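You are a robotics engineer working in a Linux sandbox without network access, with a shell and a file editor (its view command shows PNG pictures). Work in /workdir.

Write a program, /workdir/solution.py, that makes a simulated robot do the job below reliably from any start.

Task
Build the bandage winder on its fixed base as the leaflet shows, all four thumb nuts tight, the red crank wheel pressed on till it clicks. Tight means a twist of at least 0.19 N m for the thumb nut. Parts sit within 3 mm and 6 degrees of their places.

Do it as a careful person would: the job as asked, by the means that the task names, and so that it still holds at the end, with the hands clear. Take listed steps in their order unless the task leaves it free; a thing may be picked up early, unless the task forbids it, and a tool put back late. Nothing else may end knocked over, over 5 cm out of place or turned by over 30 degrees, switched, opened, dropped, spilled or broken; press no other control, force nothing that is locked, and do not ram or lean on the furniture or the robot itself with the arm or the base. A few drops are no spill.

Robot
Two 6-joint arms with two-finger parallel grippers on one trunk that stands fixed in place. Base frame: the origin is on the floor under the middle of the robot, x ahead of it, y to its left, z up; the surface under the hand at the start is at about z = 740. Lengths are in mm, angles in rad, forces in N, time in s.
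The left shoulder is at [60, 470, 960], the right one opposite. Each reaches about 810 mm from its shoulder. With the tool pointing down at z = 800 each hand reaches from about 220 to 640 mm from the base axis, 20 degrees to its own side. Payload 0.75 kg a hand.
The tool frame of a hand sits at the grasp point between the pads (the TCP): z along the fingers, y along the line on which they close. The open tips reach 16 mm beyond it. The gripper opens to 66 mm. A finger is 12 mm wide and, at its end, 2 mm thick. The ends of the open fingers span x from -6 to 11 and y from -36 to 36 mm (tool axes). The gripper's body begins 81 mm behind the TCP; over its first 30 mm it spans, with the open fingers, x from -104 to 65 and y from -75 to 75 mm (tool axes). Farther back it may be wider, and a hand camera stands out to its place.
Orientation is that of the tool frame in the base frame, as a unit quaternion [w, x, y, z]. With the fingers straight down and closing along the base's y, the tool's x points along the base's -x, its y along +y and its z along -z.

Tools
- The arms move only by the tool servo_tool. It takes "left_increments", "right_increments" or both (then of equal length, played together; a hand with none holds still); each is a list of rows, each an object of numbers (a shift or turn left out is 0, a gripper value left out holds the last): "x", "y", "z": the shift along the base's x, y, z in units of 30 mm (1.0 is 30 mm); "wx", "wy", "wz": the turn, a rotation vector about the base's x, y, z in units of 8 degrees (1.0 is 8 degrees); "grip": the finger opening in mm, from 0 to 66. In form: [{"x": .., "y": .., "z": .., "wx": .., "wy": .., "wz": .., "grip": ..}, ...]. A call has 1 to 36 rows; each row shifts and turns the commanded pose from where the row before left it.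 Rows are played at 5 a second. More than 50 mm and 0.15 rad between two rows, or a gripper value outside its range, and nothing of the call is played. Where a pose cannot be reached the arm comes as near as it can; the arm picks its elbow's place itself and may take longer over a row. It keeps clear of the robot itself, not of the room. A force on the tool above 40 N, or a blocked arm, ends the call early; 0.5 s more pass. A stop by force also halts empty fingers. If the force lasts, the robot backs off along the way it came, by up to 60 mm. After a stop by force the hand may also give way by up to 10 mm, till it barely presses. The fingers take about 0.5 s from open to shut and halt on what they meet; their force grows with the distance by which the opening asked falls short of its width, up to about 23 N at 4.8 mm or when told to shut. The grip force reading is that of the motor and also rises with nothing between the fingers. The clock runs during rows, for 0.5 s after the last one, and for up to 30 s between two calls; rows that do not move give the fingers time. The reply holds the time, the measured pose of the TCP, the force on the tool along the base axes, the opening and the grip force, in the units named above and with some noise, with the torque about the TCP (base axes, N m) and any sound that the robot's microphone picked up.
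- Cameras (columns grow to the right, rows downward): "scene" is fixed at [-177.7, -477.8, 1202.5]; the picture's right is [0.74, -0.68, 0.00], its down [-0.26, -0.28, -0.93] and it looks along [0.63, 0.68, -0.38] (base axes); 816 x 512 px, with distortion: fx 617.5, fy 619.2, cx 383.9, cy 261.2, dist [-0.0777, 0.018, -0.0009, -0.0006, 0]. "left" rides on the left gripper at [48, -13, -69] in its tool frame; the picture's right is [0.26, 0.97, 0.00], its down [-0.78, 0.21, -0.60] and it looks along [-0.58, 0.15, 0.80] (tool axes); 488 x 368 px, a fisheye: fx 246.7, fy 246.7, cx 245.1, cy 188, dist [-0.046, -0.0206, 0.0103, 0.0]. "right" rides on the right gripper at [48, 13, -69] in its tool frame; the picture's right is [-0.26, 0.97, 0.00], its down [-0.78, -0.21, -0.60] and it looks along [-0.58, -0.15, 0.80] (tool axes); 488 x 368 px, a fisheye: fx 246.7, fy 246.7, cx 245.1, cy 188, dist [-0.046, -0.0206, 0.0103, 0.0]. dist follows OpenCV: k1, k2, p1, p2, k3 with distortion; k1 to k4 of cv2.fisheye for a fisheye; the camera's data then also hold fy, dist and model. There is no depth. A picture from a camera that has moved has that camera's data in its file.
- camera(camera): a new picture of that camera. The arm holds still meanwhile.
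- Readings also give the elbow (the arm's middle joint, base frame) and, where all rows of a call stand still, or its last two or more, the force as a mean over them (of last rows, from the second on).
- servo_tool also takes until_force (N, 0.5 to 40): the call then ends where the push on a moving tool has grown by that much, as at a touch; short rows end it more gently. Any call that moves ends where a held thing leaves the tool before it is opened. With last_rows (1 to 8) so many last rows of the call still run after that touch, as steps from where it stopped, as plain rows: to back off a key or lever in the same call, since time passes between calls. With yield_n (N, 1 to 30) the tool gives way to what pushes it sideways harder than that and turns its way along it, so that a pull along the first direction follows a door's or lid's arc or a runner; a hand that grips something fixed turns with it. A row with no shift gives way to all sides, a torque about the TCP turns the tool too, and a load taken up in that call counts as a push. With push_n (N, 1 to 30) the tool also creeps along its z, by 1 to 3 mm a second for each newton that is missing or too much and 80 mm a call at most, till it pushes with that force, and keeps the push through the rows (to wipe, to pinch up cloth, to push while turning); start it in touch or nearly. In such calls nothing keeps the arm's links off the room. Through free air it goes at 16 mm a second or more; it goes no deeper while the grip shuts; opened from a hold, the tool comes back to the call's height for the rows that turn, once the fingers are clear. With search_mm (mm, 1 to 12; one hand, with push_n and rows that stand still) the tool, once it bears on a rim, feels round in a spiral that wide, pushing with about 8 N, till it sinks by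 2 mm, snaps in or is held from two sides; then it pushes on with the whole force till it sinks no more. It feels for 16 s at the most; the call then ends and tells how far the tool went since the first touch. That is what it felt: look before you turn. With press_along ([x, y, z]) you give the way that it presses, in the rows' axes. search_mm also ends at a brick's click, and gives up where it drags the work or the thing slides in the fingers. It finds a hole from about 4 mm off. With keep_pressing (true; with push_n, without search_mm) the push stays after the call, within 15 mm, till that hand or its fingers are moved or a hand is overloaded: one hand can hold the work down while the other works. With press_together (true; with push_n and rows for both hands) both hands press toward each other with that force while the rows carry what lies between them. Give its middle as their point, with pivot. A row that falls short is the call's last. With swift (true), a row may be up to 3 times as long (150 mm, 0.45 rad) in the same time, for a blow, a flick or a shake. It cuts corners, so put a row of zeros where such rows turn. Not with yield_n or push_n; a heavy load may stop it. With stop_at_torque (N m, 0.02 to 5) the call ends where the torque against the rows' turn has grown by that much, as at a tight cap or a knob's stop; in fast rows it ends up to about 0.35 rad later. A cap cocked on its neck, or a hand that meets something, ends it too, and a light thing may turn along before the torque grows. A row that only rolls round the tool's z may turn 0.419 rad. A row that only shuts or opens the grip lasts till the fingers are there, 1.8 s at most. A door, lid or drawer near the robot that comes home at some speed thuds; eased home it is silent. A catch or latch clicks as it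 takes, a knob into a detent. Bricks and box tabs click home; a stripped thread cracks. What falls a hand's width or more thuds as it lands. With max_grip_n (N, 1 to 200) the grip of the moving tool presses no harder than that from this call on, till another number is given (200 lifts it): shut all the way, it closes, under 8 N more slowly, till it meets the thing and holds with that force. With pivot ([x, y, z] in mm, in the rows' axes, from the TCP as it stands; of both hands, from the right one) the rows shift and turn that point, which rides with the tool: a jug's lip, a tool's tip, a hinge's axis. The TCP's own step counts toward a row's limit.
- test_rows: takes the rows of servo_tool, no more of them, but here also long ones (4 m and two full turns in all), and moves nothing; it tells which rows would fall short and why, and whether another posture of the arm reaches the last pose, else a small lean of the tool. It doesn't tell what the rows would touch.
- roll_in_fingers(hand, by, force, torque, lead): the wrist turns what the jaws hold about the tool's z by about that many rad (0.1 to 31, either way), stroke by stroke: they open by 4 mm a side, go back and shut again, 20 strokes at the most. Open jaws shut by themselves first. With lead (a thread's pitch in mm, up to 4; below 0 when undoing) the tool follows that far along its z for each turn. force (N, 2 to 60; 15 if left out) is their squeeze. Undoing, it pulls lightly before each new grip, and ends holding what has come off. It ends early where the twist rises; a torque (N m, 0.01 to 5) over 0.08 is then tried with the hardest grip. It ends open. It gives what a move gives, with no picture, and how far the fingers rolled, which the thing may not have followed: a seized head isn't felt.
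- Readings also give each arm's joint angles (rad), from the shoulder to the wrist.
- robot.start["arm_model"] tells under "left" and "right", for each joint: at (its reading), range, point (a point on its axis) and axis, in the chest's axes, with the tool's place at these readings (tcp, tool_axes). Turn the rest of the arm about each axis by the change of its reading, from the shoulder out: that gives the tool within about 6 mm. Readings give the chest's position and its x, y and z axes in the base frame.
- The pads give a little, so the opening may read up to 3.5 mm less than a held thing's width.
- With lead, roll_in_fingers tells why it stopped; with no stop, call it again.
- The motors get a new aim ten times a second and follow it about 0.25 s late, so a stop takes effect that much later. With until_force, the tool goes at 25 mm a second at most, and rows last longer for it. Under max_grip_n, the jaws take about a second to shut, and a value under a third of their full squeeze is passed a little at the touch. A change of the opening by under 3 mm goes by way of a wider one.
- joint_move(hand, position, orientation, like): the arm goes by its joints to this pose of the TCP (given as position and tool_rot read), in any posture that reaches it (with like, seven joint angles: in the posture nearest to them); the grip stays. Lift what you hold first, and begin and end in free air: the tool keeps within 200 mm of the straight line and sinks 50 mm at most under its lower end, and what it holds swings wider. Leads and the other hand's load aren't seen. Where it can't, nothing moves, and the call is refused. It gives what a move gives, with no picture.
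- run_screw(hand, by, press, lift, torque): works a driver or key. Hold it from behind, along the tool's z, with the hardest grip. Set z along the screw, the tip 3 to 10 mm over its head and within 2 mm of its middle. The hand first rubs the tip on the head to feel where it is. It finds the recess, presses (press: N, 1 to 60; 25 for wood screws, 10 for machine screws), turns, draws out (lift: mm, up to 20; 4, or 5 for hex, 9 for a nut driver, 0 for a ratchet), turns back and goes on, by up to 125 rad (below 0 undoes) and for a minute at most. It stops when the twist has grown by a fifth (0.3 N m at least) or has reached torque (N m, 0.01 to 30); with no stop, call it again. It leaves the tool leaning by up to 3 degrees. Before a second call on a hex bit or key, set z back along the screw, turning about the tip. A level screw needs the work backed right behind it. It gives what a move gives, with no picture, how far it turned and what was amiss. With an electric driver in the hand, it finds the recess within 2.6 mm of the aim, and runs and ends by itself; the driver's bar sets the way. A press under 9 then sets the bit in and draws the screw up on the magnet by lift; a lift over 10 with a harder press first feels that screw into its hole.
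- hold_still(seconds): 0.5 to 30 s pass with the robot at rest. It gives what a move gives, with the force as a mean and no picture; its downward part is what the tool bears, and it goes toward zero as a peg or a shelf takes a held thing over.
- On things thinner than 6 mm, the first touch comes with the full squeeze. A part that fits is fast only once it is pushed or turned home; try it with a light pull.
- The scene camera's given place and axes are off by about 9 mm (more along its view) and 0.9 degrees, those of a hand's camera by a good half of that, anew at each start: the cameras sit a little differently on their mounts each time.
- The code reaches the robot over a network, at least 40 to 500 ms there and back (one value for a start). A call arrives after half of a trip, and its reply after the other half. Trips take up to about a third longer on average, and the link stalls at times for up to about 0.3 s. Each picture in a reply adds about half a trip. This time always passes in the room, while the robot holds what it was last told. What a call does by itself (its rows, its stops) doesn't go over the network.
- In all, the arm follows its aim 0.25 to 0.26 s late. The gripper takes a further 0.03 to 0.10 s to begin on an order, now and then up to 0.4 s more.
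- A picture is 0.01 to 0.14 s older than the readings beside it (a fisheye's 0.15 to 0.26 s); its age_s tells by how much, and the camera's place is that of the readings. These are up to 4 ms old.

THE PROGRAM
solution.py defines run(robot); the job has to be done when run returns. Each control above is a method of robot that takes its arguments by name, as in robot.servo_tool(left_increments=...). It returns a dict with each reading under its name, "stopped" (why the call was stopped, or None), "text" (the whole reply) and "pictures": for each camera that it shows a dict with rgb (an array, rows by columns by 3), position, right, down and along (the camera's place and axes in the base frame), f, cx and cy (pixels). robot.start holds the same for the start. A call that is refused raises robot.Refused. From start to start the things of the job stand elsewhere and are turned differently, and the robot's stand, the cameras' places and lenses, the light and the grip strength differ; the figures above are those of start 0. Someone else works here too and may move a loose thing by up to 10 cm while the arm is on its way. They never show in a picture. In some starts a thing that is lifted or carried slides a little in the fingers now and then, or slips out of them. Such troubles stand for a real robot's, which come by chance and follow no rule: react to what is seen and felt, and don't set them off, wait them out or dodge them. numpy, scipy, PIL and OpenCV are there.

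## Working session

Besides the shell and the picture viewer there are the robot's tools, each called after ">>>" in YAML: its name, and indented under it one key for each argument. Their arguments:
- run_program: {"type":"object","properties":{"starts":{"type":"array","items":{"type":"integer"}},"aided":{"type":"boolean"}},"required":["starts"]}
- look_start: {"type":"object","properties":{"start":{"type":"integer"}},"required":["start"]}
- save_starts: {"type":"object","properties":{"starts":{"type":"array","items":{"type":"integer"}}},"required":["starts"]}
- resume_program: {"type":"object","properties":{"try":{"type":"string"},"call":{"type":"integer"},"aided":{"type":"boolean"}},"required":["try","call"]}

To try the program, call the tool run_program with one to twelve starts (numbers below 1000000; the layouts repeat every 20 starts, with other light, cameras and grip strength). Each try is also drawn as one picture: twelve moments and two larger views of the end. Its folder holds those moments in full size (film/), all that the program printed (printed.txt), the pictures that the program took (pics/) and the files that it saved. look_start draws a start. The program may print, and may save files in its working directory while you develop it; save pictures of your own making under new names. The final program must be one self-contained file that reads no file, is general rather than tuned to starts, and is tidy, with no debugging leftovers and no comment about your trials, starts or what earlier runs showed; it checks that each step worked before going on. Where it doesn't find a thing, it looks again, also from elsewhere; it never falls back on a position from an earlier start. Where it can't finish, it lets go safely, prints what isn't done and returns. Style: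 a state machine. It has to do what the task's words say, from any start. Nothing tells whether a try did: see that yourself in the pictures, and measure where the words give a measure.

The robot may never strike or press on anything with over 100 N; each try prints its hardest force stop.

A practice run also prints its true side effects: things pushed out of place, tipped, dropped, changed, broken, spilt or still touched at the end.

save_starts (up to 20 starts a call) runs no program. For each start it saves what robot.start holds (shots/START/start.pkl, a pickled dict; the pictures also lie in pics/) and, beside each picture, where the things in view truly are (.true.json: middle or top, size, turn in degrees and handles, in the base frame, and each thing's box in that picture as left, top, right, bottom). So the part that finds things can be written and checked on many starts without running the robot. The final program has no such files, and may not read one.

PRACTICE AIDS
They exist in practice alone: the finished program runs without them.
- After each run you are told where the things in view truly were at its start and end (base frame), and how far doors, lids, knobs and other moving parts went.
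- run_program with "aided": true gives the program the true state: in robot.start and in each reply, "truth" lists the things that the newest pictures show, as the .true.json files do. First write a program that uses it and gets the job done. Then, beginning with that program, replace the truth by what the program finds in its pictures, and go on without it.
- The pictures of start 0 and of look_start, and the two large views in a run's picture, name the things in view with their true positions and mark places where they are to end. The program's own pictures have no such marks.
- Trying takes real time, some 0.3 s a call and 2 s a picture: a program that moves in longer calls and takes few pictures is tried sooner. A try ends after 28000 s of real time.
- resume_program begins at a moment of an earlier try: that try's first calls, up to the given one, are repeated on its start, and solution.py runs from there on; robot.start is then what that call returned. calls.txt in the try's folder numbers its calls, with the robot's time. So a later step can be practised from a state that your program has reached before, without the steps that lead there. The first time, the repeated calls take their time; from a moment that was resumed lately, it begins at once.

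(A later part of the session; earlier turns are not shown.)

```bash
cd /workdir; cat src/c_vision.py src/d_arm.py
```

```text
# ---------------------------------------------------------------------------------------------
# Pictures and the fitting of models to them
# ---------------------------------------------------------------------------------------------
def disc(radius):
    return cv2.getStructuringElement(cv2.MORPH_ELLIPSE, (2 * radius + 1,) * 2)


class Picture:
    """A fisheye picture, white-balanced on the table.  camera is the Frame that it was taken from."""

    def __init__(self, data, camera):
        self.camera = camera
        self.focal = np.array([data["f"], data["fy"]])
        self.centre = np.array([data["cx"], data["cy"]])
        self.dist = np.asarray(data["dist"], float)
        rgb = cv2.GaussianBlur(data["rgb"].astype(np.float32), (0, 0), 0.6)
        grey = rgb.mean(axis=2)
        pale = np.ptp(rgb, axis=2) < 0.28 * rgb.max(axis=2)
        low, high = np.percentile(grey[pale & (grey > 0.4 * np.percentile(grey, 97))], [25, 75])
        self.rgb = rgb / np.median(rgb[pale & (grey >= low) & (grey <= high)], axis=0)
        rows, columns = np.indices(grey.shape)
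        self.valid = np.hypot(columns - self.centre[0], rows - self.centre[1]) < 0.965 * self.focal[0]
        self.valid[:2] = self.valid[-2:] = self.valid[:, :2] = self.valid[:, -2:] = False
        self.likeness = self.classify()

    @property
    def T(self):
        return self.camera.T

    def classify(self):
        """For each material, how much each pixel looks like it (0 to 1)."""
        rgb = cv2.GaussianBlur(self.rgb, (0, 0), 0.6) + 0.03
        red, blue = np.log(rgb[..., 0] / rgb[..., 1]), np.log(rgb[..., 2] / rgb[..., 1])
        light = rgb[..., 1]
        warm = red - blue
        grey = ramp(np.hypot(red, blue), 0.28, 0.14)
        timber = ramp(warm, 0.25, 0.5) * ramp(red + 0.38 * blue, -0.03, 0.05) * ramp(red + blue, 0.45, 0.25)
        maps = dict(
            brown=timber * ramp(light, 1.0, 0.8),
            label=ramp(blue, -0.08, -0.16) * ramp(red, 0.2, 0.12) * ramp(light, 0.6, 0.8),
            steel=ramp(warm, 0.55, 0.3) * ramp(red, -0.45, -0.25) * ramp(light, 0.15, 0.25),
            blue=ramp(warm, -0.14, -0.34) * ramp(blue, 0.04, 0.1),
            wood=timber * ramp(light, 0.35, 0.55),
            brass=ramp(blue, -0.3, -0.55) * ramp(red + 0.38 * blue, 0.06, -0.03),
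            cream=ramp(light, 0.95, 1.2) * ramp(blue, -0.02, -0.07) * ramp(warm, 0.35, 0.25),
            red=ramp(red, 0.5, 0.85) * ramp(blue, -0.45, -0.25),
            black=grey * ramp(light, 0.6, 0.42),
            finger=grey * ramp(light, 0.55, 0.36))
        anything = np.ones_like(light)
        return np.stack([maps.get(name, anything) for name in MATERIALS]).astype(np.float32)

    def like(self, material):
        return self.likeness[MATERIAL[material]]

    def distort(self, angle):
        return angle * (1 + np.polyval(np.r_[self.dist[::-1], 0], angle ** 2))

    def project(self, points):
        """Pixels of points given in the camera's axes."""
        radius = np.hypot(points[:, 0], points[:, 1]) + 1e-9
        angle = np.minimum(np.arctan2(radius, points[:, 2]), 1.4)
        return self.centre + self.focal * points[:, :2] * (self.distort(angle) / radius)[:, None]

    def pixels(self, points):
        return self.project(apply(inv(self.T), np.atleast_2d(points)))

    def rays(self, pixels):
        """Unit directions, in the base frame, of pixels."""
        xy = (np.atleast_2d(pixels) - self.centre) / self.focal
        radius = np.hypot(xy[:, 0], xy[:, 1]) + 1e-9
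        angle = radius.copy()
        for _ in range(5):
            angle *= radius / self.distort(angle)
        return np.c_[xy * (np.sin(angle) / radius)[:, None], np.cos(angle)] @ self.T[:3, :3].T

    def on_level(self, pixels, z):
        rays = self.rays(pixels)
        return self.T[:3, 3] + rays * ((z - self.T[2, 3]) / np.minimum(rays[:, 2], -0.02))[:, None]

    def read(self, image, pixels, mode=cv2.INTER_LINEAR):
        """Values of an image at an array of pixels (rows x columns x 2)."""
        return cv2.remap(image, pixels.astype(np.float32), None, mode)

    def inside(self, pixels):
        column = np.clip(np.rint(pixels[..., 0]).astype(int), 0, self.valid.shape[1] - 1)
        row = np.clip(np.rint(pixels[..., 1]).astype(int), 0, self.valid.shape[0] - 1)
        return self.valid[row, column]

    def render(self, bodies, pixels):
        """Distance, body number, material and normal of what the models show at pixels."""
        rays = self.rays(pixels)
        depth, owner = np.full(len(rays), np.inf), np.full(len(rays), -1)
        material, normal = np.zeros(len(rays), int), np.zeros((len(rays), 3))
        for number, body in enumerate(bodies):
            R, to_middle = body.T[:3, :3], apply(body.T, body.model.middle) - self.T[:3, 3]
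            if not np.any(to_middle @ to_middle - (rays @ to_middle) ** 2 < body.model.radius ** 2):
                continue
            d, m, n = body.model.cast(apply(inv(body.T), self.T[:3, 3]), rays @ R)
            front = d < depth
            depth[front], owner[front], material[front], normal[front] = d[front], number, m[front], n[front] @ R.T
        return depth, owner, material, normal

    def cover(self, bodies, margin):
        """The pixels that bodies take up, widened by margin pixels."""
        mask = np.zeros(self.valid.shape, np.uint8)
        for body in bodies:
            for solid in body.model.solids:
                ends = solid.points[solid.edges]
                points = apply(inv(self.T) @ body.T, np.vstack([solid.points, ends.mean(axis=1)]))
                if points[:, 2].max() > 0:
                    cv2.fillConvexPoly(mask, cv2.convexHull(np.rint(self.project(points)).astype(np.int32)), 1)
        return cv2.dilate(mask, disc(margin)) > 0


class Outline:
    """Points along the visible edges of a body in a picture, and where the picture has them."""

    def __init__(self, picture, body, others, spacing=4.0):
        self.picture, self.body = picture, body
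        model, to_camera = body.model, inv(picture.T) @ body.T
        facing = model.faces @ np.r_[inv(to_camera)[:3, 3], 1] > 0
        shown = np.flatnonzero((facing[:, 0] != facing[:, 1]) | (facing[:, 0] & model.sharp))
        corners = picture.project(apply(to_camera, model.points))
        lengths = np.linalg.norm(np.diff(corners[model.edges[shown]], axis=1)[:, 0], axis=1)
        counts = np.where(lengths > 1, np.maximum(np.rint(lengths / spacing), 1), 0).astype(int)
        edge = np.repeat(shown, counts)
        along = (np.arange(len(edge)) - np.repeat(np.cumsum(counts) - counts, counts) + 0.5) / np.repeat(counts, counts)
        a, b = model.points[model.edges[edge, 0]], model.points[model.edges[edge, 1]]
        points = a + (b - a) * along[:, None]
        seen = apply(to_camera, points)
        pixels = picture.project(seen)
        tangent = picture.project(apply(to_camera, points + (b - a) * 1e-3)) - pixels
        normals = tangent[:, ::-1] * [1, -1] / (np.linalg.norm(tangent, axis=1)[:, None] + 1e-12)
        distance = np.linalg.norm(seen, axis=1)

        sides = np.vstack([pixels - 0.7 * normals, pixels + 0.7 * normals]).reshape(-1, 2)
        rendered = picture.render([body] + [other for other in others if other is not body], sides)
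        depth, owner, material, normal = (np.stack(np.split(values, 2)) for values in rendered)
        own = (owner == 0) & (np.abs(depth - distance) < 4 + 0.03 * distance) & (material == model.edge_material[edge])
        hidden = np.any((owner != 0) & (depth < distance - 3), axis=0)
        differs = (material[0] != material[1]) | (np.sum(normal[0] * normal[1], axis=1) < 0.6)
        differs &= np.any(material != MATERIAL["finger"], axis=0)
        glancing = np.abs(np.sum(normal * picture.rays(pixels), axis=2)) < 0.17
        material[glancing & np.isin(material, GLOSSY)] = MATERIAL["other"]
        differs &= np.any(material != MATERIAL["other"], axis=0)
        keep = own.any(axis=0) & ~hidden & differs & picture.inside(pixels) & (seen[:, 2] > 5)
        self.points, self.pixels, self.normals = points[keep], pixels[keep], normals[keep]
        self.edge, self.along, self.sides = edge[keep], along[keep], material[:, keep]
        self.target, self.weight = self.pixels, np.zeros(keep.sum())

    def search(self, reach):
        """Looks up to reach pixels across each edge for the step between its two materials."""
        picture, count = self.picture, len(self.points)
        if not count:
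            return self
        offsets = np.arange(-2 * int(reach) - 5, 2 * int(reach) + 6) / 2
        line = self.pixels[:, None] + offsets[None, :, None] * self.normals[:, None]
        tangent = (self.normals[:, ::-1] * [1, -1])[:, None]
        colours = sum(picture.read(picture.rgb, line + k * tangent) for k in (-1, 0, 1)) / 3
        slope = np.zeros(line.shape[:2])
        slope[:, 1:-1] = np.linalg.norm(colours[:, 2:] - colours[:, :-2], axis=2)
        likeness = {m: picture.read(picture.likeness[m], line) for m in np.unique(self.sides)}
        looks = np.array([[likeness[m][i] for i, m in enumerate(side)] for side in self.sides])
        shaded = 0.7 * ramp(colours.mean(axis=2), 0.3, 0.15)
        looks = np.maximum(looks, shaded * (self.sides[0] == self.sides[1])[:, None])
        vague = np.isin(self.sides, [MATERIAL["other"], MATERIAL["hole"]])[:, :, None]
        looks = np.where(vague, 1 - 0.85 * looks[::-1], looks)
        agreement = looks[0][:, :-10] * looks[1][:, 10:]
        middle = slope[:, 5:-5]
        peak = (middle >= slope[:, 4:-6]) & (middle >= slope[:, 6:-4])
        valid = picture.inside(line)
        score = peak * agreement * np.minimum(middle, 0.25) * valid[:, :-10] * valid[:, 10:]
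        best = np.argmax(score * np.exp(-0.7 * (offsets[5:-5] / reach) ** 2), axis=1)
        rows = np.arange(count)
        before, at, after = (slope[rows, best + 5 + k] for k in (-1, 0, 1))
        fine = 0.25 * (after - before) / np.maximum(2 * at - before - after, 1e-6)
        self.target = self.pixels + (offsets[best + 5] + np.clip(fine, -0.25, 0.25))[:, None] * self.normals
        crease = self.sides[0] == self.sides[1]
        self.weight = ramp(score[rows, best], 0.008, 0.05) * np.where(crease, 0.6 * (reach < 5), 1.0)
        return self

    def misses(self):
        """Pixels by which the edge points miss what was found, for the poses as they are now."""
        pixels = self.picture.project(apply(inv(self.picture.T) @ self.body.T, self.points))
        return np.sum((pixels - self.target) * self.normals, axis=1)

    def slopes(self):
        """How the misses change with a twist of the body in its own frame."""
        to_camera = inv(self.picture.T) @ self.body.T
        seen = apply(to_camera, self.points)
        pixels = self.picture.project(seen)
        by_shift = np.array([np.sum((self.picture.project(seen + 0.01 * axis) - pixels) * self.normals, axis=1)
                             for axis in to_camera[:3, :3].T]).T / 0.01
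        return np.c_[by_shift, np.cross(self.points, by_shift)]

    def chain(self):
        """That twist for each unknown of the belief."""
        return adjoint(inv(self.body.T)) @ (self.body.slopes() - self.picture.camera.slopes())

    def doubt(self):
        """Pixels by which the edges may lie off where they are believed to be."""
        if not len(self.points):
            return 0.0
        slopes, chain = self.slopes(), self.chain()
        return float(np.sqrt(np.mean(np.sum(slopes @ (chain @ self.body.belief.P @ chain.T) * slopes, axis=1))))

    @property
    def hits(self):
        return (self.weight > 0.3) & (np.abs(self.misses()) < 1.2)

    def share(self, unseen):
        """The share of the edges that were found, among those that tell most about the least sure axis.

        unseen is what an axis counts for that no edge tells about.
        """
        if not len(self.points):
            return 0.0
        telling = self.slopes()[:, :3] ** 2
        telling /= telling.sum(axis=1)[:, None]
        return float(np.min((self.hits @ telling[:, :2] + 0.5 * unseen) / (telling[:, :2].sum(axis=0) + 0.5)))


class Fit:
    """Changes the belief till the outlines of bodies lie on the edges in a picture.

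    It has to be closed with keep() or undo().
    """

    EDGE_SIGMA = 1.5
    MODEL_SIGMA = sigmas(0.15, 0.1)

    def __init__(self, picture, bodies, hiding, widest=24):
        self.picture = picture
        self.belief = belief = picture.camera.belief
        self.start, self.prior = belief.x, inv(belief.P)
        self.information = self.prior
        outlines = [Outline(picture, body, hiding) for body in bodies]
        reaches = {o.body: np.clip(3 * o.doubt(), 4, widest) for o in outlines if len(o.points) > 5}
        outlines = [o for o in outlines if o.body in reaches]
        while outlines:
            for outline in outlines:
                outline.search(round(reaches[outline.body]))
            chains = [outline.chain() for outline in outlines]
            for part in (2, 3, 5):
                self.step(outlines, chains, [max(reaches[o.body] / part, 0.5) for o in outlines])
            if max(reaches.values()) <= 2:
                break
            reaches = {body: max(0.6 * reach, 2) for body, reach in reaches.items()}
            outlines = [Outline(picture, body, hiding) for body in reaches]
        self.outlines = {outline.body: outline for outline in outlines}

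    def share(self, body, unseen=1.0):
        return self.outlines[body].share(unseen) if body in self.outlines else 0.0

    def step(self, outlines, chains, scales):
        self.information, pull = self.prior.copy(), self.prior @ (self.belief.x - self.start)
        for outline, chain, scale in zip(outlines, chains, scales):
            misses, slopes = outline.misses(), outline.slopes()
            weight = outline.weight / (1 + (misses / scale) ** 2) ** 2 / max(self.EDGE_SIGMA, scale) ** 2
            own = slopes.T @ (slopes * weight[:, None])
            trust = inv(np.eye(6) + own * self.MODEL_SIGMA ** 2)
            self.information += chain.T @ (trust @ own) @ chain
            pull += chain.T @ (trust @ (slopes.T @ (weight * misses)))
        self.belief.set(self.belief.x - np.linalg.solve(self.information, pull))

    def keep(self):
        P = inv(self.information)
        self.belief.P = (P + P.T) / 2

    def undo(self):
        self.belief.set(self.start)


# ---------------------------------------------------------------------------------------------
# The arms
# ---------------------------------------------------------------------------------------------
JOINTS = [0, 1, 3, 4, 5, 6]     # the readings' third angle belongs to no joint
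OPEN = 66.0
TRAVEL_LEVEL = TABLE + 135


class Trouble(Exception):
    """A step did not work."""


class Chain:
    """The kinematics of an arm about its shoulder, from robot.start["arm_model"].

    Both arms count their angles as the left one does; the joints that are mirrored have even ranges.
    """

    def __init__(self, start, side):
        model = start["arm_model"][side]
        at, self.limits = np.array(model["at"])[JOINTS], np.array(model["range"])[JOINTS]
        _, shoulder, elbow, _, wrist, _ = np.array(model["point"])[JOINTS]
        self.shoulder = shift(*shoulder + start["chest position"])
        self.upper, self.fore, self.hand = norm(elbow - shoulder), norm(wrist - elbow), norm(model["tcp"] - wrist)
        out, _, up = apply(spin("z", -at[0] * model["axis"][0][2]), elbow - shoulder)
        self.lean = np.arctan2(out, up) - at[1]

    def frames(self, q):
        """The frame after each joint, and the tool's; q may hold many postures."""
        waist = spin("z", -q[..., 0])
        upper = waist @ spin("y", q[..., 1] + self.lean)
        fore = upper @ shift(z=self.upper) @ spin("y", q[..., 2] - self.lean - np.pi / 2)
        rolled = fore @ shift(x=self.fore) @ spin("x", -q[..., 3])
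        bent = rolled @ spin("y", q[..., 4])
        tool = bent @ shift(x=self.hand) @ spin("x", -q[..., 5]) @ turn("y", 90)
        return waist, upper, fore, rolled, bent, tool

    def forward(self, q):
        return self.frames(q)[-1]

    def weight(self, q):
        """How the height of the arm's weight changes with each joint."""
        _, _, elbow, wrist, _, tool = self.frames(q[..., None, :] + np.vstack([np.zeros(6), 0.001 * np.eye(6)]))
        heights = (0.5 * elbow + 1.05 * wrist + 0.45 * tool)[..., 2, 3]
        return (heights[..., 1:] - heights[..., :1]) / 0.001

    def screws(self, q):
        """The tool's twist about the shoulder for each joint."""
        return np.array([sign * adjoint(T)[:, axis] for T, sign, axis
                         in zip(self.frames(q), (-1, 1, 1, -1, 1, -1), (5, 4, 4, 3, 4, 5))]).T

    def inverse(self, T, least_bend=0.0):
        """Joint angles for one or many poses; a wrist out of reach is drawn in."""
        x, y, z = np.moveaxis(T[..., :3, 3] - self.hand * T[..., :3, 2], -1, 0)
        cosine = (x * x + y * y + z * z - self.upper ** 2 - self.fore ** 2) / (2 * self.upper * self.fore)
        bend = np.arccos(np.clip(cosine, -1, np.cos(least_bend)))
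        lean = np.arctan2(np.hypot(x, y), z) - np.arctan2(self.fore * np.sin(bend), self.upper + self.fore * np.cos(bend))
        waist = -np.arctan2(y, x)
        R = spin("y", np.pi / 2 - lean - bend) @ spin("z", waist) @ T @ turn("y", -90)
        return np.stack([waist, lean - self.lean, bend + self.lean, -np.arctan2(R[..., 1, 0], -R[..., 2, 0]),
                         np.arccos(np.clip(R[..., 0, 0], -1, 1)), -np.arctan2(R[..., 0, 1], R[..., 0, 2])], axis=-1)


class Links(Frame):
    """The end of a chain whose joints each read wrong by an unknown angle."""

    def __init__(self, base, chain, sigma):
        super().__init__(base.belief)
        self.put(base, np.eye(4), sigma)
        self.chain, self.q = chain, np.zeros(6)

    @property
    def local(self):
        return self.chain.forward(self.q + self.offset)

    def own_slopes(self):
        return adjoint(self.parent.T) @ self.chain.screws(self.q + self.offset)


class Arm:
    """An arm that is steered by true poses of its hand.

    Friction lets each joint trail its command by up to BAND, so commands lead by that much.  They
    also make up for the sag of the joints under the arm's weight.
    """

    BAND = np.array([3.0, 19.0, 7.0, 3.0, 3.0, 3.0]) / 1000
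    SAG = np.array([0.0, 16.6, 3.2, 57.0, 38.0, 0.0]) / 1000 / 500
    LEAST_BEND = 0.4

    def __init__(self, robot, belief, side):
        self.robot, self.belief, self.side = robot, belief, side
        self.chain = Chain(robot.start, side)
        self.base = Frame(belief).put(None, self.chain.shoulder, sigmas(7, 0.6))
        self.links = Links(self.base, self.chain, np.array([0.02, 0.03, 0.04, 0.04, 0.04, 0.08]))
        self.flange = Frame(belief).put(self.links, np.eye(4), sigmas(2.5, 0.7))
        self.hand = Frame(belief).put(self.flange, np.eye(4), sigmas(0.7, 0.15))
        self.camera = Frame(belief)
        self.body = Frame(belief, GRIPPER[side]).put(self.hand, np.eye(4))
        self.fingers = [Frame(belief, FINGERS[s]) for s in BOTH]
        self.load, self.reply, self.last_view = None, robot.start, None
        self.read(robot.start)
        self.command = self.q
        self.mount_camera(robot.start["pictures"][side])

    def read(self, reply):
        w, x, y, z = reply[self.side + "_tool_rot"]
        self.reading = pose(reply[self.side + "_position"], Rotation.from_quat([x, y, z, w]).as_matrix())
        self.links.q = self.chain.inverse(inv(self.chain.shoulder) @ self.reading)
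        self.width, self.reply = reply[self.side + "_gripper_width"], reply
        self.force, self.torque = np.array(reply[self.side + "_wrist_force"]), np.array(reply[self.side + "_ft_torque"])
        for finger, s in zip(self.fingers, BOTH):
            finger.put(self.hand, shift(y=s * self.width / 2))

    def mount_camera(self, data):
        """Finds how the camera sits on the hand from the fingers in its picture."""
        axes = Rotation.from_matrix(np.array([data["right"], data["down"], data["along"]]).T).as_matrix()
        self.camera.put(self.hand, inv(self.reading) @ pose(data["position"], axes), sigmas(5, 0.4))
        picture = Picture(data, self.camera)
        picture.valid[250:] = False
        Fit(picture, self.fingers, self.fingers)
        self.camera.put(self.hand, self.camera.local)

    def snap(self):
        """A picture.  The calibration's local error is forgotten as the posture changes."""
        if self.last_view is not None:
            self.belief.forget(self.hand.slots, 0.98 * np.exp(-norm(self.q - self.last_view) ** 2 / 0.25))
        self.last_view = self.q
        return Picture(self.robot.camera(camera=self.side)["pictures"][self.side], self.camera)

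    @property
    def q(self):
        return self.links.q

    @property
    def T(self):
        return self.hand.T

    def poses(self, q):
        return self.base.T @ self.chain.forward(q + self.links.offset) @ self.flange.local @ self.hand.local

    def joints(self, T):
        least_bend = self.LEAST_BEND - 0.1 + max(self.links.offset[2], 0)
        T = inv(self.base.T) @ T @ inv(self.flange.local @ self.hand.local)
        return self.chain.inverse(T, least_bend) - self.links.offset

    def strain(self, T):
        """How awkward poses are: 0 is easy, and infinite is out of reach."""
        q = self.joints(T)
        bend = q[..., 2] - self.chain.lean + min(self.links.offset[2], 0)
        room = np.minimum(q - self.chain.limits[:, 0], self.chain.limits[:, 1] - q).min(axis=-1)
        possible = (bend > self.LEAST_BEND) & (room > 0.04) & (q[..., 4] > 0.17) & (np.abs(q[..., 3]) < 1.7)
        strain = 2 * ramp(bend, 0.8, self.LEAST_BEND) ** 2 + 2 * ramp(q[..., 4], 0.6, 0.17) ** 2 + 2 * ramp(room, 0.3, 0.04) ** 2
        return np.where(possible, strain, np.inf)

    def send(self, commands, grip=None, **options):
        """Plays joint commands as rows."""
        joints = np.vstack([self.command, commands])
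        poses = self.chain.forward(joints + self.SAG * self.chain.weight(joints))
        rows = []
        for a, b in zip(poses, poses[1:]):
            step = gap(a, b)
            parts = int(max(norm(step[:3]) / 49, norm(step[3:]) / 0.148)) + 1
            rows += [dict(zip(("x", "y", "z", "wx", "wy", "wz"), (step / parts / sigmas(30, 8)).tolist())) for _ in range(parts)]
        if grip is not None:
            rows[0]["grip"] = float(np.clip(grip, 0, OPEN))
        self.command = joints[-1]
        for first in range(0, len(rows), 36):
            self.read(self.robot.servo_tool(**{self.side + "_increments": rows[first:first + 36]}, **options))
            if self.reply["stopped"]:
                self.command = self.q
                raise Trouble(f"the {self.side} arm was stopped: {self.reply['stopped']}")

    def lead(self, path):
        """The commands that take the joints along a path."""
        commands, last = [], self.q
        lag = np.clip(self.command - self.q, -self.BAND, self.BAND)
        for q in path:
            moving = np.abs(q - last) > 0.0006
            lag, last = np.where(moving, np.sign(q - last) * self.BAND, lag), np.where(moving, q, last)
            commands.append(last + lag)
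        return commands, lag

    def push(self, path, rest=2, grip=None):
        """Moves along joint angles that may lie beyond what the hand touches."""
        commands, lag = self.lead(path)
        self.send(commands + commands[-1:] * rest, grip)
        return lag

    def follow(self, path, rest=3, grip=None):
        """Moves through free air, and learns from where the joints come to rest."""
        before, lag = self.q, self.push(path, rest, grip)
        lag = np.where(np.abs(self.q - before) > 0.002, lag, np.clip(self.command - self.q, -self.BAND, self.BAND))
        self.command = self.command + 0.7 * (self.q + lag - self.command)

    def line(self, T, step=20.0, start=None):
        """Joint angles along the straight way to a pose, easing in and out."""
        start = self.T if start is None else start
        way = gap(start, T)
        count = int(1.5 * max(norm(way[:3]) / step, norm(way[3:]) / (0.005 * step))) + 1
        return self.joints(np.array([moved(start, way * share) for share in easing(count)]))

    def arc(self, start, end, step=40.0):
        """Joint angles that run evenly from one posture to another, easing in and out."""
        poses = self.chain.forward(np.linspace(start, end, 6))
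        steps = np.array([gap(a, b) for a, b in zip(poses, poses[1:])])
        count = 7.5 * max(np.linalg.norm(steps[:, :3], axis=1).max() / step, np.linalg.norm(steps[:, 3:], axis=1).max() / 0.14)
        return start + easing(int(count) + 1)[:, None] * (end - start)

    def points(self, opening):
        """Points all over the hand, in its own axes."""
        return np.vstack([self.body.model.skin[::7]] + [points + (0, s * opening / 2, 0) for s in BOTH for points in
                                                    (FINGERS[s].solids[0].skin(9), FINGERS[s].skin[::5])])

    def travel(self, T, grip=None):
        """Moves the hand up, over all things on the table, and down to a pose."""
        points = self.points(OPEN)[::5]
        if self.load:
            points = np.vstack([points, apply(self.load.local, self.load.model.points)])

        def raised(poses):
            poses = np.array(poses)
            poses[:, 2, 3] += np.maximum(TRAVEL_LEVEL - apply(poses, points)[..., 2].min(axis=1), 0)
            return poses

        start, end = raised([self.T, T])
        across = self.joints(raised(self.poses(self.arc(self.joints(start), self.joints(end)))))
        self.follow(np.vstack([self.line(start, 30), across, self.line(T, 25, end)]), grip=grip)

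    def move(self, T, step=12.0):
        self.follow(self.line(T, step), rest=2)

    def grip(self, opening, **options):
        self.send([self.command] * 2, opening, **options)


def easing(count):
    shares = np.arange(1, count + 1) / count
    return shares ** 2 * (3 - 2 * shares)
```

```bash
cd /workdir; cat src/e_world.py src/f_plan.py
```

```text
# ---------------------------------------------------------------------------------------------
# The things on the table: finding them and keeping track of them
# ---------------------------------------------------------------------------------------------
KIT = dict(plate=1, rack=1, cheek=2, roller=3, bearing=2, spindle=1, bar=2, nut=4, wheel=1)
# How a thing is found: its material, the heights at which that shows, the height of its origin,
# and the turns at which its footprint is tried.
Sign = namedtuple("Sign", "kind material heights level yaws")
SIGNS = (Sign("plate", "brown", (17,), PLATE_HEIGHT, range(0, 90, 6)),
         Sign("roller", "cream", (22,), RACK_AXIS["roller"], range(0, 180, 5)),
         Sign("cheek", "blue", (12, 32, 52), 0, range(0, 180, 5)),
         Sign("bar", "wood", (2, 10), 0, range(0, 180, 5)),
         Sign("wheel", "red", (3, 16), 0, (0,)),
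         Sign("bearing", "brass", (2, 7, 15), 0, (0,)),
         Sign("nut", "black", (3, 13), 0, (0,)))
# Turns that leave the footprint much the same, so that only a closer look tells them apart.
TURNS = dict(plate=(0, 90, 180, 270), rack=(0,), cheek=(0, 180), roller=(0,), bearing=range(0, 180, 30),
             spindle=(0, 180), bar=(0,), nut=(0,), wheel=range(0, 360, 20))
LEAST_SHARE = dict(plate=0.65, rack=0.2, cheek=0.66, roller=0.45, bearing=0.35, spindle=0.3, bar=0.55, nut=0.55, wheel=0.42)
CELL = 2.0
AREA_X, AREA_Y = np.arange(180, 860, CELL), np.arange(-560, 660, CELL)


def cells(points):
    """Row and column of points in a map of the table."""
    return (np.clip(np.rint((points[..., 1] - AREA_Y[0]) / CELL), 0, len(AREA_Y) - 1).astype(int),
            np.clip(np.rint((points[..., 0] - AREA_X[0]) / CELL), 0, len(AREA_X) - 1).astype(int))


def fill(image, points, value):
    """Fills the convex hull of points (column, row)."""
    cv2.fillConvexPoly(image, cv2.convexHull(np.rint(points * 8).astype(np.int32)), value, shift=3)


@functools.cache
def stencil(sign, yaw):
    """A filter that answers 1 to the footprint of a thing with nothing of its colour around it."""
    model = MODELS[sign.kind]
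    half = int(model.radius / CELL) + 8
    inner = np.zeros((2 * half + 1,) * 2, np.uint8)
    for solid in model.solids:
        if solid.material == MATERIAL[sign.material]:
            fill(inner, apply(turn("z", yaw), solid.points)[:, :2] / CELL + half, 1)
    ring = cv2.dilate(inner, disc(6)) - cv2.dilate(inner, disc(2))
    return (inner / inner.sum() - ring / ring.sum()).astype(np.float32)


class Part(Frame):
    """state is "unseen", "loose", "held" or "mounted"."""

    def __init__(self, belief, kind):
        super().__init__(belief, MODELS[kind])
        self.kind, self.state = kind, "unseen"
        self.unturned = None        # its pose in a skewed hand, in case the fingers have not lined it up

    def lay(self, T, sigma):
        self.put(None, T, sigma, shift(*T[:3, 3]))
        self.state = "loose"

    def hold(self, arm, T, slide=1.0):
        self.put(arm.hand, T, sigmas((2 * slide, 0.4, 2 * slide), (1.0, 3 * slide, 1.0)), shift(*PAD))
        self.state, arm.load = "held", self

    def mount(self, plate, T):
        self.put(plate, T, sigmas(1.5, 2))
        self.state = "mounted"


class Plan:
    """A picture laid flat on the table, to search for footprints in."""

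    REACH = 340

    def __init__(self, picture):
        self.picture, self.levels = picture, {}
        x, y = picture.T[:2, 3]
        self.xs, self.ys = AREA_X[np.abs(AREA_X - x) < self.REACH], AREA_Y[np.abs(AREA_Y - y) < self.REACH]

    def read(self, image, height):
        if height not in self.levels:
            x, y = np.meshgrid(self.xs, self.ys)
            points = np.c_[x.ravel(), y.ravel(), np.full(x.size, TABLE + height)]
            self.levels[height] = self.picture.pixels(points).reshape(*x.shape, 2)
        return self.picture.read(image.astype(np.float32), self.levels[height])

    def candidates(self, sign, free):
        """The likeliest poses of a thing among the free pixels, best first."""
        likeness = ramp(self.picture.like(sign.material), 0.3, 0.7) * free
        shown = np.min([self.read(likeness, height) for height in sign.heights], axis=0)
        area, found = np.sum(stencil(sign, 0) > 0), []
        _, labels = cv2.connectedComponents(cv2.dilate((shown > 0.5).astype(np.uint8), disc(4)))
        for label, (rows, columns) in enumerate(find_objects(labels), 1):
            patch = shown[rows, columns] * (labels[rows, columns] == label)
            for _ in range(3):
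                if patch.sum() < 0.3 * area:
                    break
                scores = np.array([cv2.filter2D(patch, -1, stencil(sign, yaw), borderType=cv2.BORDER_CONSTANT)
                                   for yaw in sign.yaws])
                turned, row, column = best = np.unravel_index(scores.argmax(), scores.shape)
                if scores[best] < 0.3:
                    break
                T = flat(self.xs[columns][column], self.ys[rows][row], TABLE + sign.level, sign.yaws[turned])
                found.append((scores[best], T))
                taken = np.zeros(patch.shape, np.uint8)
                fill(taken, (apply(T, MODELS[sign.kind].points)[:, :2] - (self.xs[columns][0], self.ys[rows][0])) / CELL, 1)
                patch = patch * (cv2.dilate(taken, disc(3)) == 0)
        return [T for _, T in sorted(found, key=lambda item: -item[0])]


class World:
    def __init__(self, robot):
        self.belief = Belief()
        self.arms = self.left, self.right = [Arm(robot, self.belief, side) for side in ("left", "right")]
        self.parts = [Part(self.belief, kind) for kind, count in KIT.items() for _ in range(count)]
        self.plate, self.rack = self.parts[:2]
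        self.trial, self.decoys = Frame(self.belief), []
        self.strangers = np.zeros((len(AREA_Y), len(AREA_X)), np.float32)

    def of(self, kind, state):
        return [part for part in self.parts if part.kind == kind and part.state == state]

    def known(self):
        return [part for part in self.parts if part.state != "unseen"]

    def hiding(self, arm):
        other = self.left if arm is self.right else self.right
        return self.known() + arm.fingers + other.fingers + [other.body]

    def look(self, arm, search=True):
        """Takes a picture, and learns from it where the hand and the things are."""
        picture = arm.snap()
        if self.plate.state != "unseen" and Outline(picture, self.plate, arm.fingers).doubt() > 7:
            self.anchor(arm, picture)
        fit = self.track(arm, picture)
        if search:
            self.search(arm, picture)
        return fit

    def anchor(self, arm, picture):
        """Brings a hand that is badly known to terms with the plate."""
        free = picture.valid & ~picture.cover(arm.fingers, 2)
        for T in Plan(picture).candidates(SIGNS[0], free)[:1]:
            quarter = 90 * round((heading(self.plate.T) - heading(T)) / 90)
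            self.trial.model = self.plate.model
            self.trial.put(picture.camera, inv(picture.T) @ T @ turn("z", quarter), sigmas(10, 4))
            fit = Fit(picture, [self.trial], arm.fingers, 20)
            share, seen = fit.share(self.trial), self.trial.local
            note("anchor", share)
            fit.undo()
            if share > 0.55:
                self.belief.align(self.plate, self.trial.put(picture.camera, seen))

    def track(self, arm, picture):
        """Fits all known things; those that are plainly not where they were become unseen."""
        bodies, hiding = self.known(), self.hiding(arm)
        if arm.load:
            self.refit_load(arm, picture)
        fit = Fit(picture, bodies, hiding)
        poor = [body for body in fit.outlines if fit.share(body) < 0.3]
        if poor:
            fit.undo()
            for body in poor:
                if body.state == "loose" and body is not self.plate and self.gone(picture, body, hiding):
                    body.state = "unseen"
            fit = Fit(picture, [body for body in bodies if body not in poor], self.hiding(arm))
        fit.keep()
        return fit

    def refit_load(self, arm, picture):
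        """A held part may have slid or swung in the fingers since it was last seen."""
        part, before, results = arm.load, arm.load.local, []
        guesses = [(swing, slide, shift(*PAD) @ turn("y", swing) @ shift(*-PAD) @ before) for swing, slide
                   in ((0, 0.3), (0, 1), (3, 1), (-3, 1), (7, 1), (-7, 1), (12, 1.5), (-12, 1.5), (0, 4))]
        if part.unturned is not None:
            way = gap(shift(*-PAD) @ before, shift(*-PAD) @ part.unturned)[3:]
            guesses += [(0, 2, shift(*PAD) @ pose(rotation=rotation(way * share)) @ shift(*-PAD) @ before) for share in (0.25, 0.5, 0.75, 1)]
        for swing, slide, guess in guesses:
            part.hold(arm, guess, slide)
            fit = Fit(picture, [part], self.hiding(arm))
            results.append((fit.share(part) - 0.004 * abs(swing), part.local))
            fit.undo()
            if results[-1][0] > 0.65:
                break
        share, found = max(results, key=lambda result: result[0])
        note("load", np.array([r[0] for r in results]), gap(before, found) / sigmas(1, 1))
        part.hold(arm, found if share > 0.3 else before, 0.3)

    @staticmethod
    def colour(picture, body, hiding):
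        """The share of a body that is in view, and how much that looks as it should."""
        pixels = picture.pixels(apply(body.T, body.model.skin[::1 + len(body.model.skin) // 150]))
        _, owner, material, _ = picture.render([body] + [other for other in hiding if other is not body], pixels)
        shown = (owner == 0) & picture.inside(pixels)
        if not shown.any():
            return 0.0, 0.0
        column, row = np.rint(pixels[shown]).astype(int).T
        return shown.sum() / max(np.sum(picture.render([body], pixels)[1] == 0), 1), picture.likeness[material[shown], row, column].mean()

    def gone(self, picture, body, hiding):
        shown, colour = self.colour(picture, body, hiding)
        return shown > 0.6 and colour < 0.4 and norm(body.T[:3, 3] - picture.T[:3, 3]) < 380

    def search(self, arm, picture):
        """Looks for the things that are unseen."""
        plan = Plan(picture)
        for sign in SIGNS:
            wanted = len(self.of(sign.kind, "unseen"))
            if wanted and (sign.kind == "plate" or self.plate.state != "unseen"):
                free = picture.valid & ~picture.cover(self.hiding(arm), 1)
                for T in plan.candidates(sign, free)[:wanted + 2]:
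                    for part in self.of(sign.kind, "unseen")[:1]:
                        self.identify(arm, picture, part, [T], on_table(4, 4 if len(sign.yaws) > 1 else 12))
            if sign.kind == "roller":
                self.search_rack(arm, picture)

    def search_rack(self, arm, picture):
        """The rack shows little of itself and the spindle has no colour, so the rollers lead to both."""
        def in_notch(rack, part):
            x, y, _ = apply(inv(rack), part.T[:3, 3])
            return np.abs(x - np.array(RACK_NOTCHES)).min() < 8 and abs(y) < 15

        racked = [part for part in self.of("roller", "loose") if part.T[2, 3] > TABLE + 15]
        if racked and (self.rack.state == "unseen" or not all(in_notch(self.rack.T, part) for part in racked)):
            places = [racked[-1].T @ shift(-x, 0, -RACK_AXIS["roller"]) for x in RACK_NOTCHES]
            counts = [sum(in_notch(T, part) for part in racked) for T in places]
            self.identify(arm, picture, self.rack, [T for T, count in zip(places, counts) if count == max(counts)], on_table(2, 1))
            for bar in self.of("bar", "loose"):
                bar.state = "unseen" if self.overlaps(bar) else "loose"
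        for kind in RACK_AXIS if self.rack.state == "loose" else ():
            for part in self.of(kind, "unseen")[:1]:
                self.identify(arm, picture, part, [self.rack.T @ shift(x, 0, RACK_AXIS[kind]) for x in range(-100, 101, 40)], on_table(2.5, 1.5))

    def identify(self, arm, picture, part, places, sigma, strictness=1.0):
        """Takes the place and turn that fit best, if they fit well, as those of a thing."""
        part.state = "unseen"
        hiding, results = self.hiding(arm), []
        places = [T for T in places if not any(kind == part.kind and norm(T[:2, 3] - spot) < 15 for kind, spot in self.decoys)]
        for T in [place @ turn("z", yaw) for place in places for yaw in TURNS[part.kind]]:
            part.lay(T, sigma)
            if not self.overlaps(part):
                results.append((self.colour(picture, part, hiding), T))
        least_shown = 0.25 if part is self.rack else 0.55
        poses = [T for (shown, _), T in sorted(results, key=lambda result: -result[0][1]) if shown > least_shown]
        results = []
        for T in poses[:2 if part.kind == "wheel" else 8]:
            part.lay(T, sigma)
            fit = Fit(picture, [part], hiding, 20 if part is self.plate else 10)
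            shown, colour = self.colour(picture, part, hiding)
            results.append((fit.share(part, 0), shown, colour - self.halo(picture, part, hiding), part.T, inv(picture.T) @ part.T))
            fit.undo()
        share, shown, colour, T, seen = max(results, key=lambda result: result[0], default=(0, 0, 0, None, None))
        if results: note("identify", part.kind, [round(b[0], 2) for b in results], T[:2, 3].round(), round(shown, 2), round(colour, 2))
        if share > strictness * LEAST_SHARE[part.kind] and shown > least_shown and colour > (0.35 if part.kind in ("bearing", "rack") else 0.45):
            part.lay(T, on_table(40, 12))
            self.belief.align(part, self.trial.put(picture.camera, seen))
            Fit(picture, [part], hiding, 4).keep()
        else:
            part.state = "unseen"

    @staticmethod
    def halo(picture, part, hiding):
        """What it counts against a small part that its colour goes on around it."""
        if part.kind not in ("bearing", "nut"):
            return 0.0
        ring = picture.cover([part], 5) & ~picture.cover([part], 2) & ~picture.cover(hiding, 2) & picture.valid
        spill = picture.likeness[part.model.solids[0].material][ring].sum() / (ring.sum() + 1)
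        return float(spill) * (10 if part.kind == "bearing" else 2)

    def overlaps(self, part):
        """Whether the middle of a thing lies within the bounds of another."""
        middle = apply(part.T, part.model.middle)
        for other in self.known():
            if other is not part and not (other is self.rack and part.kind in RACK_AXIS) and part is not self.rack:
                point = apply(inv(other.T), middle)
                if np.all((point > other.model.points.min(axis=0) - 4) & (point < other.model.points.max(axis=0) + 4)):
                    return True
        return False

    def map_strangers(self, pictures):
        """Heights of the coloured things that are no parts of the kit."""
        x, y = np.meshgrid(AREA_X[::2], AREA_Y[::2])
        heights = np.array([10, 30, 50, 70, 90])
        votes = np.zeros((len(heights), *x.shape))
        for picture in pictures:
            rgb = picture.rgb + 0.03
            tint = np.log(rgb.max(axis=2) / rgb.min(axis=2))
            vote = np.where(tint > 0.25, 1.0 * ~picture.cover(self.known(), 5), -9.0 * (tint < 0.1) * (rgb[..., 1] > 0.6))
            for level, height in zip(votes, heights):
                pixels = picture.pixels(np.c_[x.ravel(), y.ravel(), np.full(x.size, TABLE + height)]).reshape(*x.shape, 2)
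                level += picture.read((vote * picture.valid).astype(np.float32), pixels, cv2.INTER_NEAREST)
        solid = [cv2.morphologyEx((level > 1.5).astype(np.uint8), cv2.MORPH_OPEN, disc(1)) for level in votes]
        tops = np.max(solid * (heights + 15)[:, None, None], axis=0).astype(np.float32)
        self.strangers = cv2.resize(tops, self.strangers.shape[::-1], interpolation=cv2.INTER_NEAREST)


# ---------------------------------------------------------------------------------------------
# Choosing an arm, a grasp and, where one grasp will not do, a place to put a part down in between
# ---------------------------------------------------------------------------------------------
TILTS = (0, 10, 20, 27, 34, 40, 45, 49, -10, -20, -28, -35, -41, -46)
HALF_TURNS = turn("z", [0, 180])
ALL_TURNS = turn("z", range(0, 360, 10))
ROLLS = turn("y", [0, -12, 12, -24, 24])
ONCE = turn("z", [0])
# How a part is handled: its width between the fingers; the spots at which it is gripped, each with
# what speaks against seating it so; the hand's yaws; the turns that leave the part the same on the
# table and in its seat; and the points that go into the seat.
Handling = namedtuple("Handling", "width spots yaws lying seated feet")
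HOLES, JOURNALS, MIDDLE = [(a * STUD_PLACE, 0, 0) for a in BOTH], [(0, a * STUD_PLACE, 0) for a in BOTH], [(0, 0, 0)]
HANDLING = dict(
    cheek=Handling(15.8, [(-12, 0, 44, 0), (15, 0, 44, 0.3), (-36, 0, 44, 1.5), (-64, 0, 44, 9), (64, 0, 44, 9)],
                   (0, 180), ONCE, ONCE, HOLES),
    roller=Handling(13.8, [(0, 0, 1, 0), (0, -20, 1, 0.3), (0, 20, 1, 0.3)], (90, 270), ROLLS,
                    np.vstack([half @ ROLLS for half in HALF_TURNS]), JOURNALS),
    bearing=Handling(22.8, [(0, 0, 10, 0), (-7, 0, 13, 0.8), (7, 0, 13, 0.8)], (0, 180), ONCE, HALF_TURNS,
                     [(a * 11, 0, 0) for a in BOTH]),
    spindle=Handling(14.6, [(0, -5, 1, 0), (0, -25, 1, 0.3), (0, 15, 1, 0.3)], (90, 270), ROLLS, ROLLS, JOURNALS),
    bar=Handling(15.8, [(0, 0, 9.5, 0)] + [(a * x, 0, 9.5, cost) for x, cost in ((20, 0.3), (42, 2), (66, 9)) for a in BOTH],
                 (0, 180), ONCE, HALF_TURNS, HOLES),
    nut=Handling(24.6, [(0, 0, 11, 0)], (0,), ALL_TURNS, ALL_TURNS, MIDDLE),
    wheel=Handling(51.8, [(0, 0, 11, 0)], (0,), ALL_TURNS, ALL_TURNS, MIDDLE))
PICK_GAP, RELEASE_GAP = 14.0, 8.0       # by so much the fingers open wider than the part
# goal is the hand's pose to take a part with, and grasp the same in the part's axes once the fingers
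# have lined it up; direct tells whether the part goes straight to its seat.
Route = namedtuple("Route", "cost arm goal opening grasp direct skewed")


@functools.cache
def grasps(kind):
    """Poses of the hand in the axes of a part, and what speaks against taking it and seating it so."""
    handling, poses, costs = HANDLING[kind], [], []
    for (*spot, cost), yaw, tilt in itertools.product(handling.spots, handling.yaws, TILTS):
        poses.append(flat(*spot, yaw) @ turn("y", -tilt) @ DOWN @ shift(*-PAD))
        costs.append((tilt / 40) ** 2 + np.array([0.1 * cost, cost]))
    return np.array(poses), *np.transpose(costs)


def backed(T, distance):
    """Poses of the hand, drawn back halfway between straight up and its own axis."""
    way = (0, 0, 1) - T[..., :3, 2]
    T = T.copy()
    T[..., :3, 3] += distance * way / np.linalg.norm(way, axis=-1, keepdims=True)
    return T


def skew(T, lean, yaw):
    """Poses of the hand, leaned toward a finger and turned about the upright, both about the pads."""
    about = spin("z", np.arctan2(-T[..., 0, 1], T[..., 1, 1]))
    about[..., :3, 3] = T[..., :3, :3] @ PAD + T[..., :3, 3]
    return about @ shift(z=0.1 * abs(lean)) @ turn("z", yaw) @ turn("x", lean) @ inv(about) @ T


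class Room:
    """The heights of all that stands on the table, but for one part."""

    MARGINS = (2, 4, 6, 9, 14, 24)

    def __init__(self, world, without):
        tops = np.zeros_like(world.strangers)
        for part in world.known():
            own = np.zeros_like(tops)
            for solid in sorted(part.model.solids, key=lambda solid: apply(part.T, solid.points)[:, 2].max()):
                points = apply(part.T, solid.points)
                fill(own, (points[:, :2] - (AREA_X[0], AREA_Y[0])) / CELL, points[:, 2].max() - TABLE)
            if part.state == "loose":
                world.strangers[cv2.dilate(own, disc(6)) > 0] = 0
            if part is not without:
                tops = np.maximum(tops, own)
        self.tops, self.strangers = (np.dstack([cv2.dilate(heights, disc(int(margin / CELL) - 1)) for margin in self.MARGINS])
                                     for heights in (tops, world.strangers))

    def clearance(self, points, maps):
        """By how much points clear the things in maps, up to the widest margin."""
        (rows, columns), heights = cells(points), points[..., 2] - TABLE
        widest, clearance = maps[rows, columns, -1], np.full(heights.shape, float(self.MARGINS[-1]))
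        near = (widest > 0) & (heights - widest < self.MARGINS[-1])
        tops = maps[rows[near], columns[near]]
        clearance[near] = np.minimum(self.MARGINS, np.where(tops > 0, heights[near, None] - tops, np.inf)).max(axis=1)
        return clearance

    def crowding(self, poses, points):
        """What speaks against a hand at each of the poses."""
        points, body = apply(poses, points), points[:, 2] < -20
        parts, strangers = self.clearance(points, self.tops), self.clearance(points, self.strangers).min(axis=1)
        parts[:, body] = np.minimum(parts[:, body], points[:, body, 2] - TABLE) - 3
        parts = parts.min(axis=1)
        return np.where(parts > 0.5, 3 / np.maximum(parts, 0.5), np.inf) + 6 * ramp(strangers, 24, 0) ** 2


class Planner:
    """Plans for one part that is to go to a seat, into which it sinks by depth."""

    DETOUR = 2.5

    def __init__(self, world, part, seat, depth):
        self.world, self.part, self.seat, self.depth, self.room = world, part, seat, depth, Room(world, part)
        self.handling = HANDLING[part.kind]
        self.grasps, self.oddness, unfitness = grasps(part.kind)
        self.onward = {arm: self.seating(arm, self.grasps).min(axis=1) + unfitness for arm in world.arms}

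    def costs(self, arm, poses, opening, way=(0, 0, 30), crowded=True):
        """What speaks against hand poses at which a part is gripped or let go; way is where the part comes from."""
        flats = poses.reshape(-1, 4, 4)
        costs = arm.strain(flats) + 5 * flats[:, 2, 1] ** 2
        chosen = np.flatnonzero(np.isfinite(costs))
        flats, points = flats[chosen], arm.points(opening)
        costs[chosen] += 0.3 * np.maximum(arm.strain(shift(*way) @ flats), arm.strain(backed(flats, 50)))
        if crowded and len(chosen):
            costs[chosen] += np.maximum(*[self.room.crowding(backed(flats, back), points) for back in (0, 30)])
        return costs.reshape(poses.shape[:-2])

    def taking(self, T, grasps):
        """Hand poses (grasps x turns) that take the part from T."""
        return (T @ self.handling.lying)[..., None, :, :, :] @ grasps[:, None]

    def seating(self, arm, grasps):
        """What speaks against the hand poses (grasps x turns) that put the part into its seat."""
        poses = self.seat @ self.handling.seated @ grasps[:, None]
        costs = self.costs(arm, poses, self.handling.width + RELEASE_GAP, self.seat[:3, 2] * (self.depth + 10))
        if self.part.kind == "nut":
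            costs = costs + 20 / np.maximum(np.sum(costs < 6, axis=1, keepdims=True), 0.5)
        return costs

    def routes(self, lean=0, yaw=0):
        skewed = bool(lean or yaw)
        poses = skew(self.taking(self.part.T, self.grasps), lean, yaw)
        opening = (self.handling.width + 14 * abs(np.sin(yaw * DEG))) / np.cos(yaw * DEG) + PICK_GAP
        detour = self.DETOUR + min(costs.min() for costs in self.onward.values()) + (lean / 20) ** 2 + (yaw / 25) ** 2
        for arm in self.world.arms:
            costs = self.costs(arm, poses, min(opening, OPEN))
            for k, (turned, cost) in enumerate(zip(costs.argmin(axis=1), costs.min(axis=1))):
                taken = arm, poses[k, turned], min(opening, OPEN), self.grasps[k]
                if not skewed:
                    yield Route(cost + self.onward[arm][k], *taken, True, skewed)
                if self.part.kind not in RACK_AXIS:
                    yield Route(cost + self.oddness[k] + detour, *taken, False, skewed)

    def route(self, skewed):
        """The best route with a hand that is square to the part, or with one that is skewed."""
        yaws = (0, -15, 15, -30, 30, -45, 45) if len(self.handling.lying) == 1 else (0,)
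        skews = itertools.product((0, -10, 10, -20, 20, -28, 28), yaws) if skewed else [(0, 0)]
        routes = sorted((route for angles in skews for route in self.routes(*angles)), key=lambda route: route.cost)
        for route in routes[:8]:
            if not np.isfinite(route.cost) or route.direct or np.isfinite(self.stopover(route.arm, route.grasp)[0]):
                return route
        return next(route for route in routes if route.direct)

    def stopover(self, arm, grasp):
        """A free place on the table that this grasp reaches and a better one takes the part on from."""
        yaws = range(0, 360, 30) if len(self.handling.lying) == 1 else [0]
        places = np.array([flat(x, y, TABLE, yaw) for x in range(290, 600, 30) for y in range(-280, 420, 30) for yaw in yaws])
        outline = apply(places, self.part.model.skin[::3] * (1, 1, 0))
        room = np.minimum(self.room.clearance(outline, self.room.tops), self.room.clearance(outline, self.room.strangers)).min(axis=1)
        free = (room >= 9) & (outline[..., 0].min(axis=1) > 255)
        places, tightness = places[free], 1.5 * ramp(room[free], 24, 9)
        useful = [(other, np.argsort(costs)[:6]) for other, costs in self.onward.items()]

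        def totals(places, crowded):
            opening = self.handling.width + PICK_GAP
            here = self.costs(arm, places[:, None] @ self.handling.lying @ grasp, opening, crowded=crowded)
            on = [(self.costs(other, self.taking(places[:, None], self.grasps[best]), opening, crowded=crowded).min(axis=2)
                   + self.onward[other][best]).min(axis=1) for other, best in useful]
            return here + np.min(on, axis=0)[:, None]

        likely = np.argsort(totals(places, False).min(axis=1) + tightness + np.arange(len(places)) * 0.013 % 0.1)[:30]
        costs = totals(places[likely], True) + tightness[likely, None]
        place, turned = np.unravel_index(costs.argmin(), costs.shape)
        return costs[place, turned], places[likely[place]] @ self.handling.lying[turned]


def vantage(world, point, yaw):
    """An arm and a pose of its hand that has a point in view, if it can be from about that side."""
    yaws, tilts = (grid.ravel() for grid in np.meshgrid(np.arange(0, 360, 15), (-30, -15, 0, 15, 30)))
    poses = shift(*point) @ turn("z", yaws) @ turn("y", -tilts) @ DOWN @ shift(20, 0, -190)
    costs = np.array([arm.strain(poses) - np.cos((yaws - yaw) * DEG) + (tilts / 30) ** 2 for arm in world.arms])
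    side, best = np.unravel_index(costs.argmin(), costs.shape)
    return world.arms[side], poses[best]


def best_route(planners):
    """The best route for any of several like parts, and its planner.  A skewed hand is the last resort."""
    for skewed in (False, True):
        route, planner = min(((planner.route(skewed), planner) for planner in planners), key=lambda plan: plan[0].cost)
        if route.cost < 5 + Planner.DETOUR + min(costs.min() for costs in planner.onward.values()):
            break
    return route, planner
```

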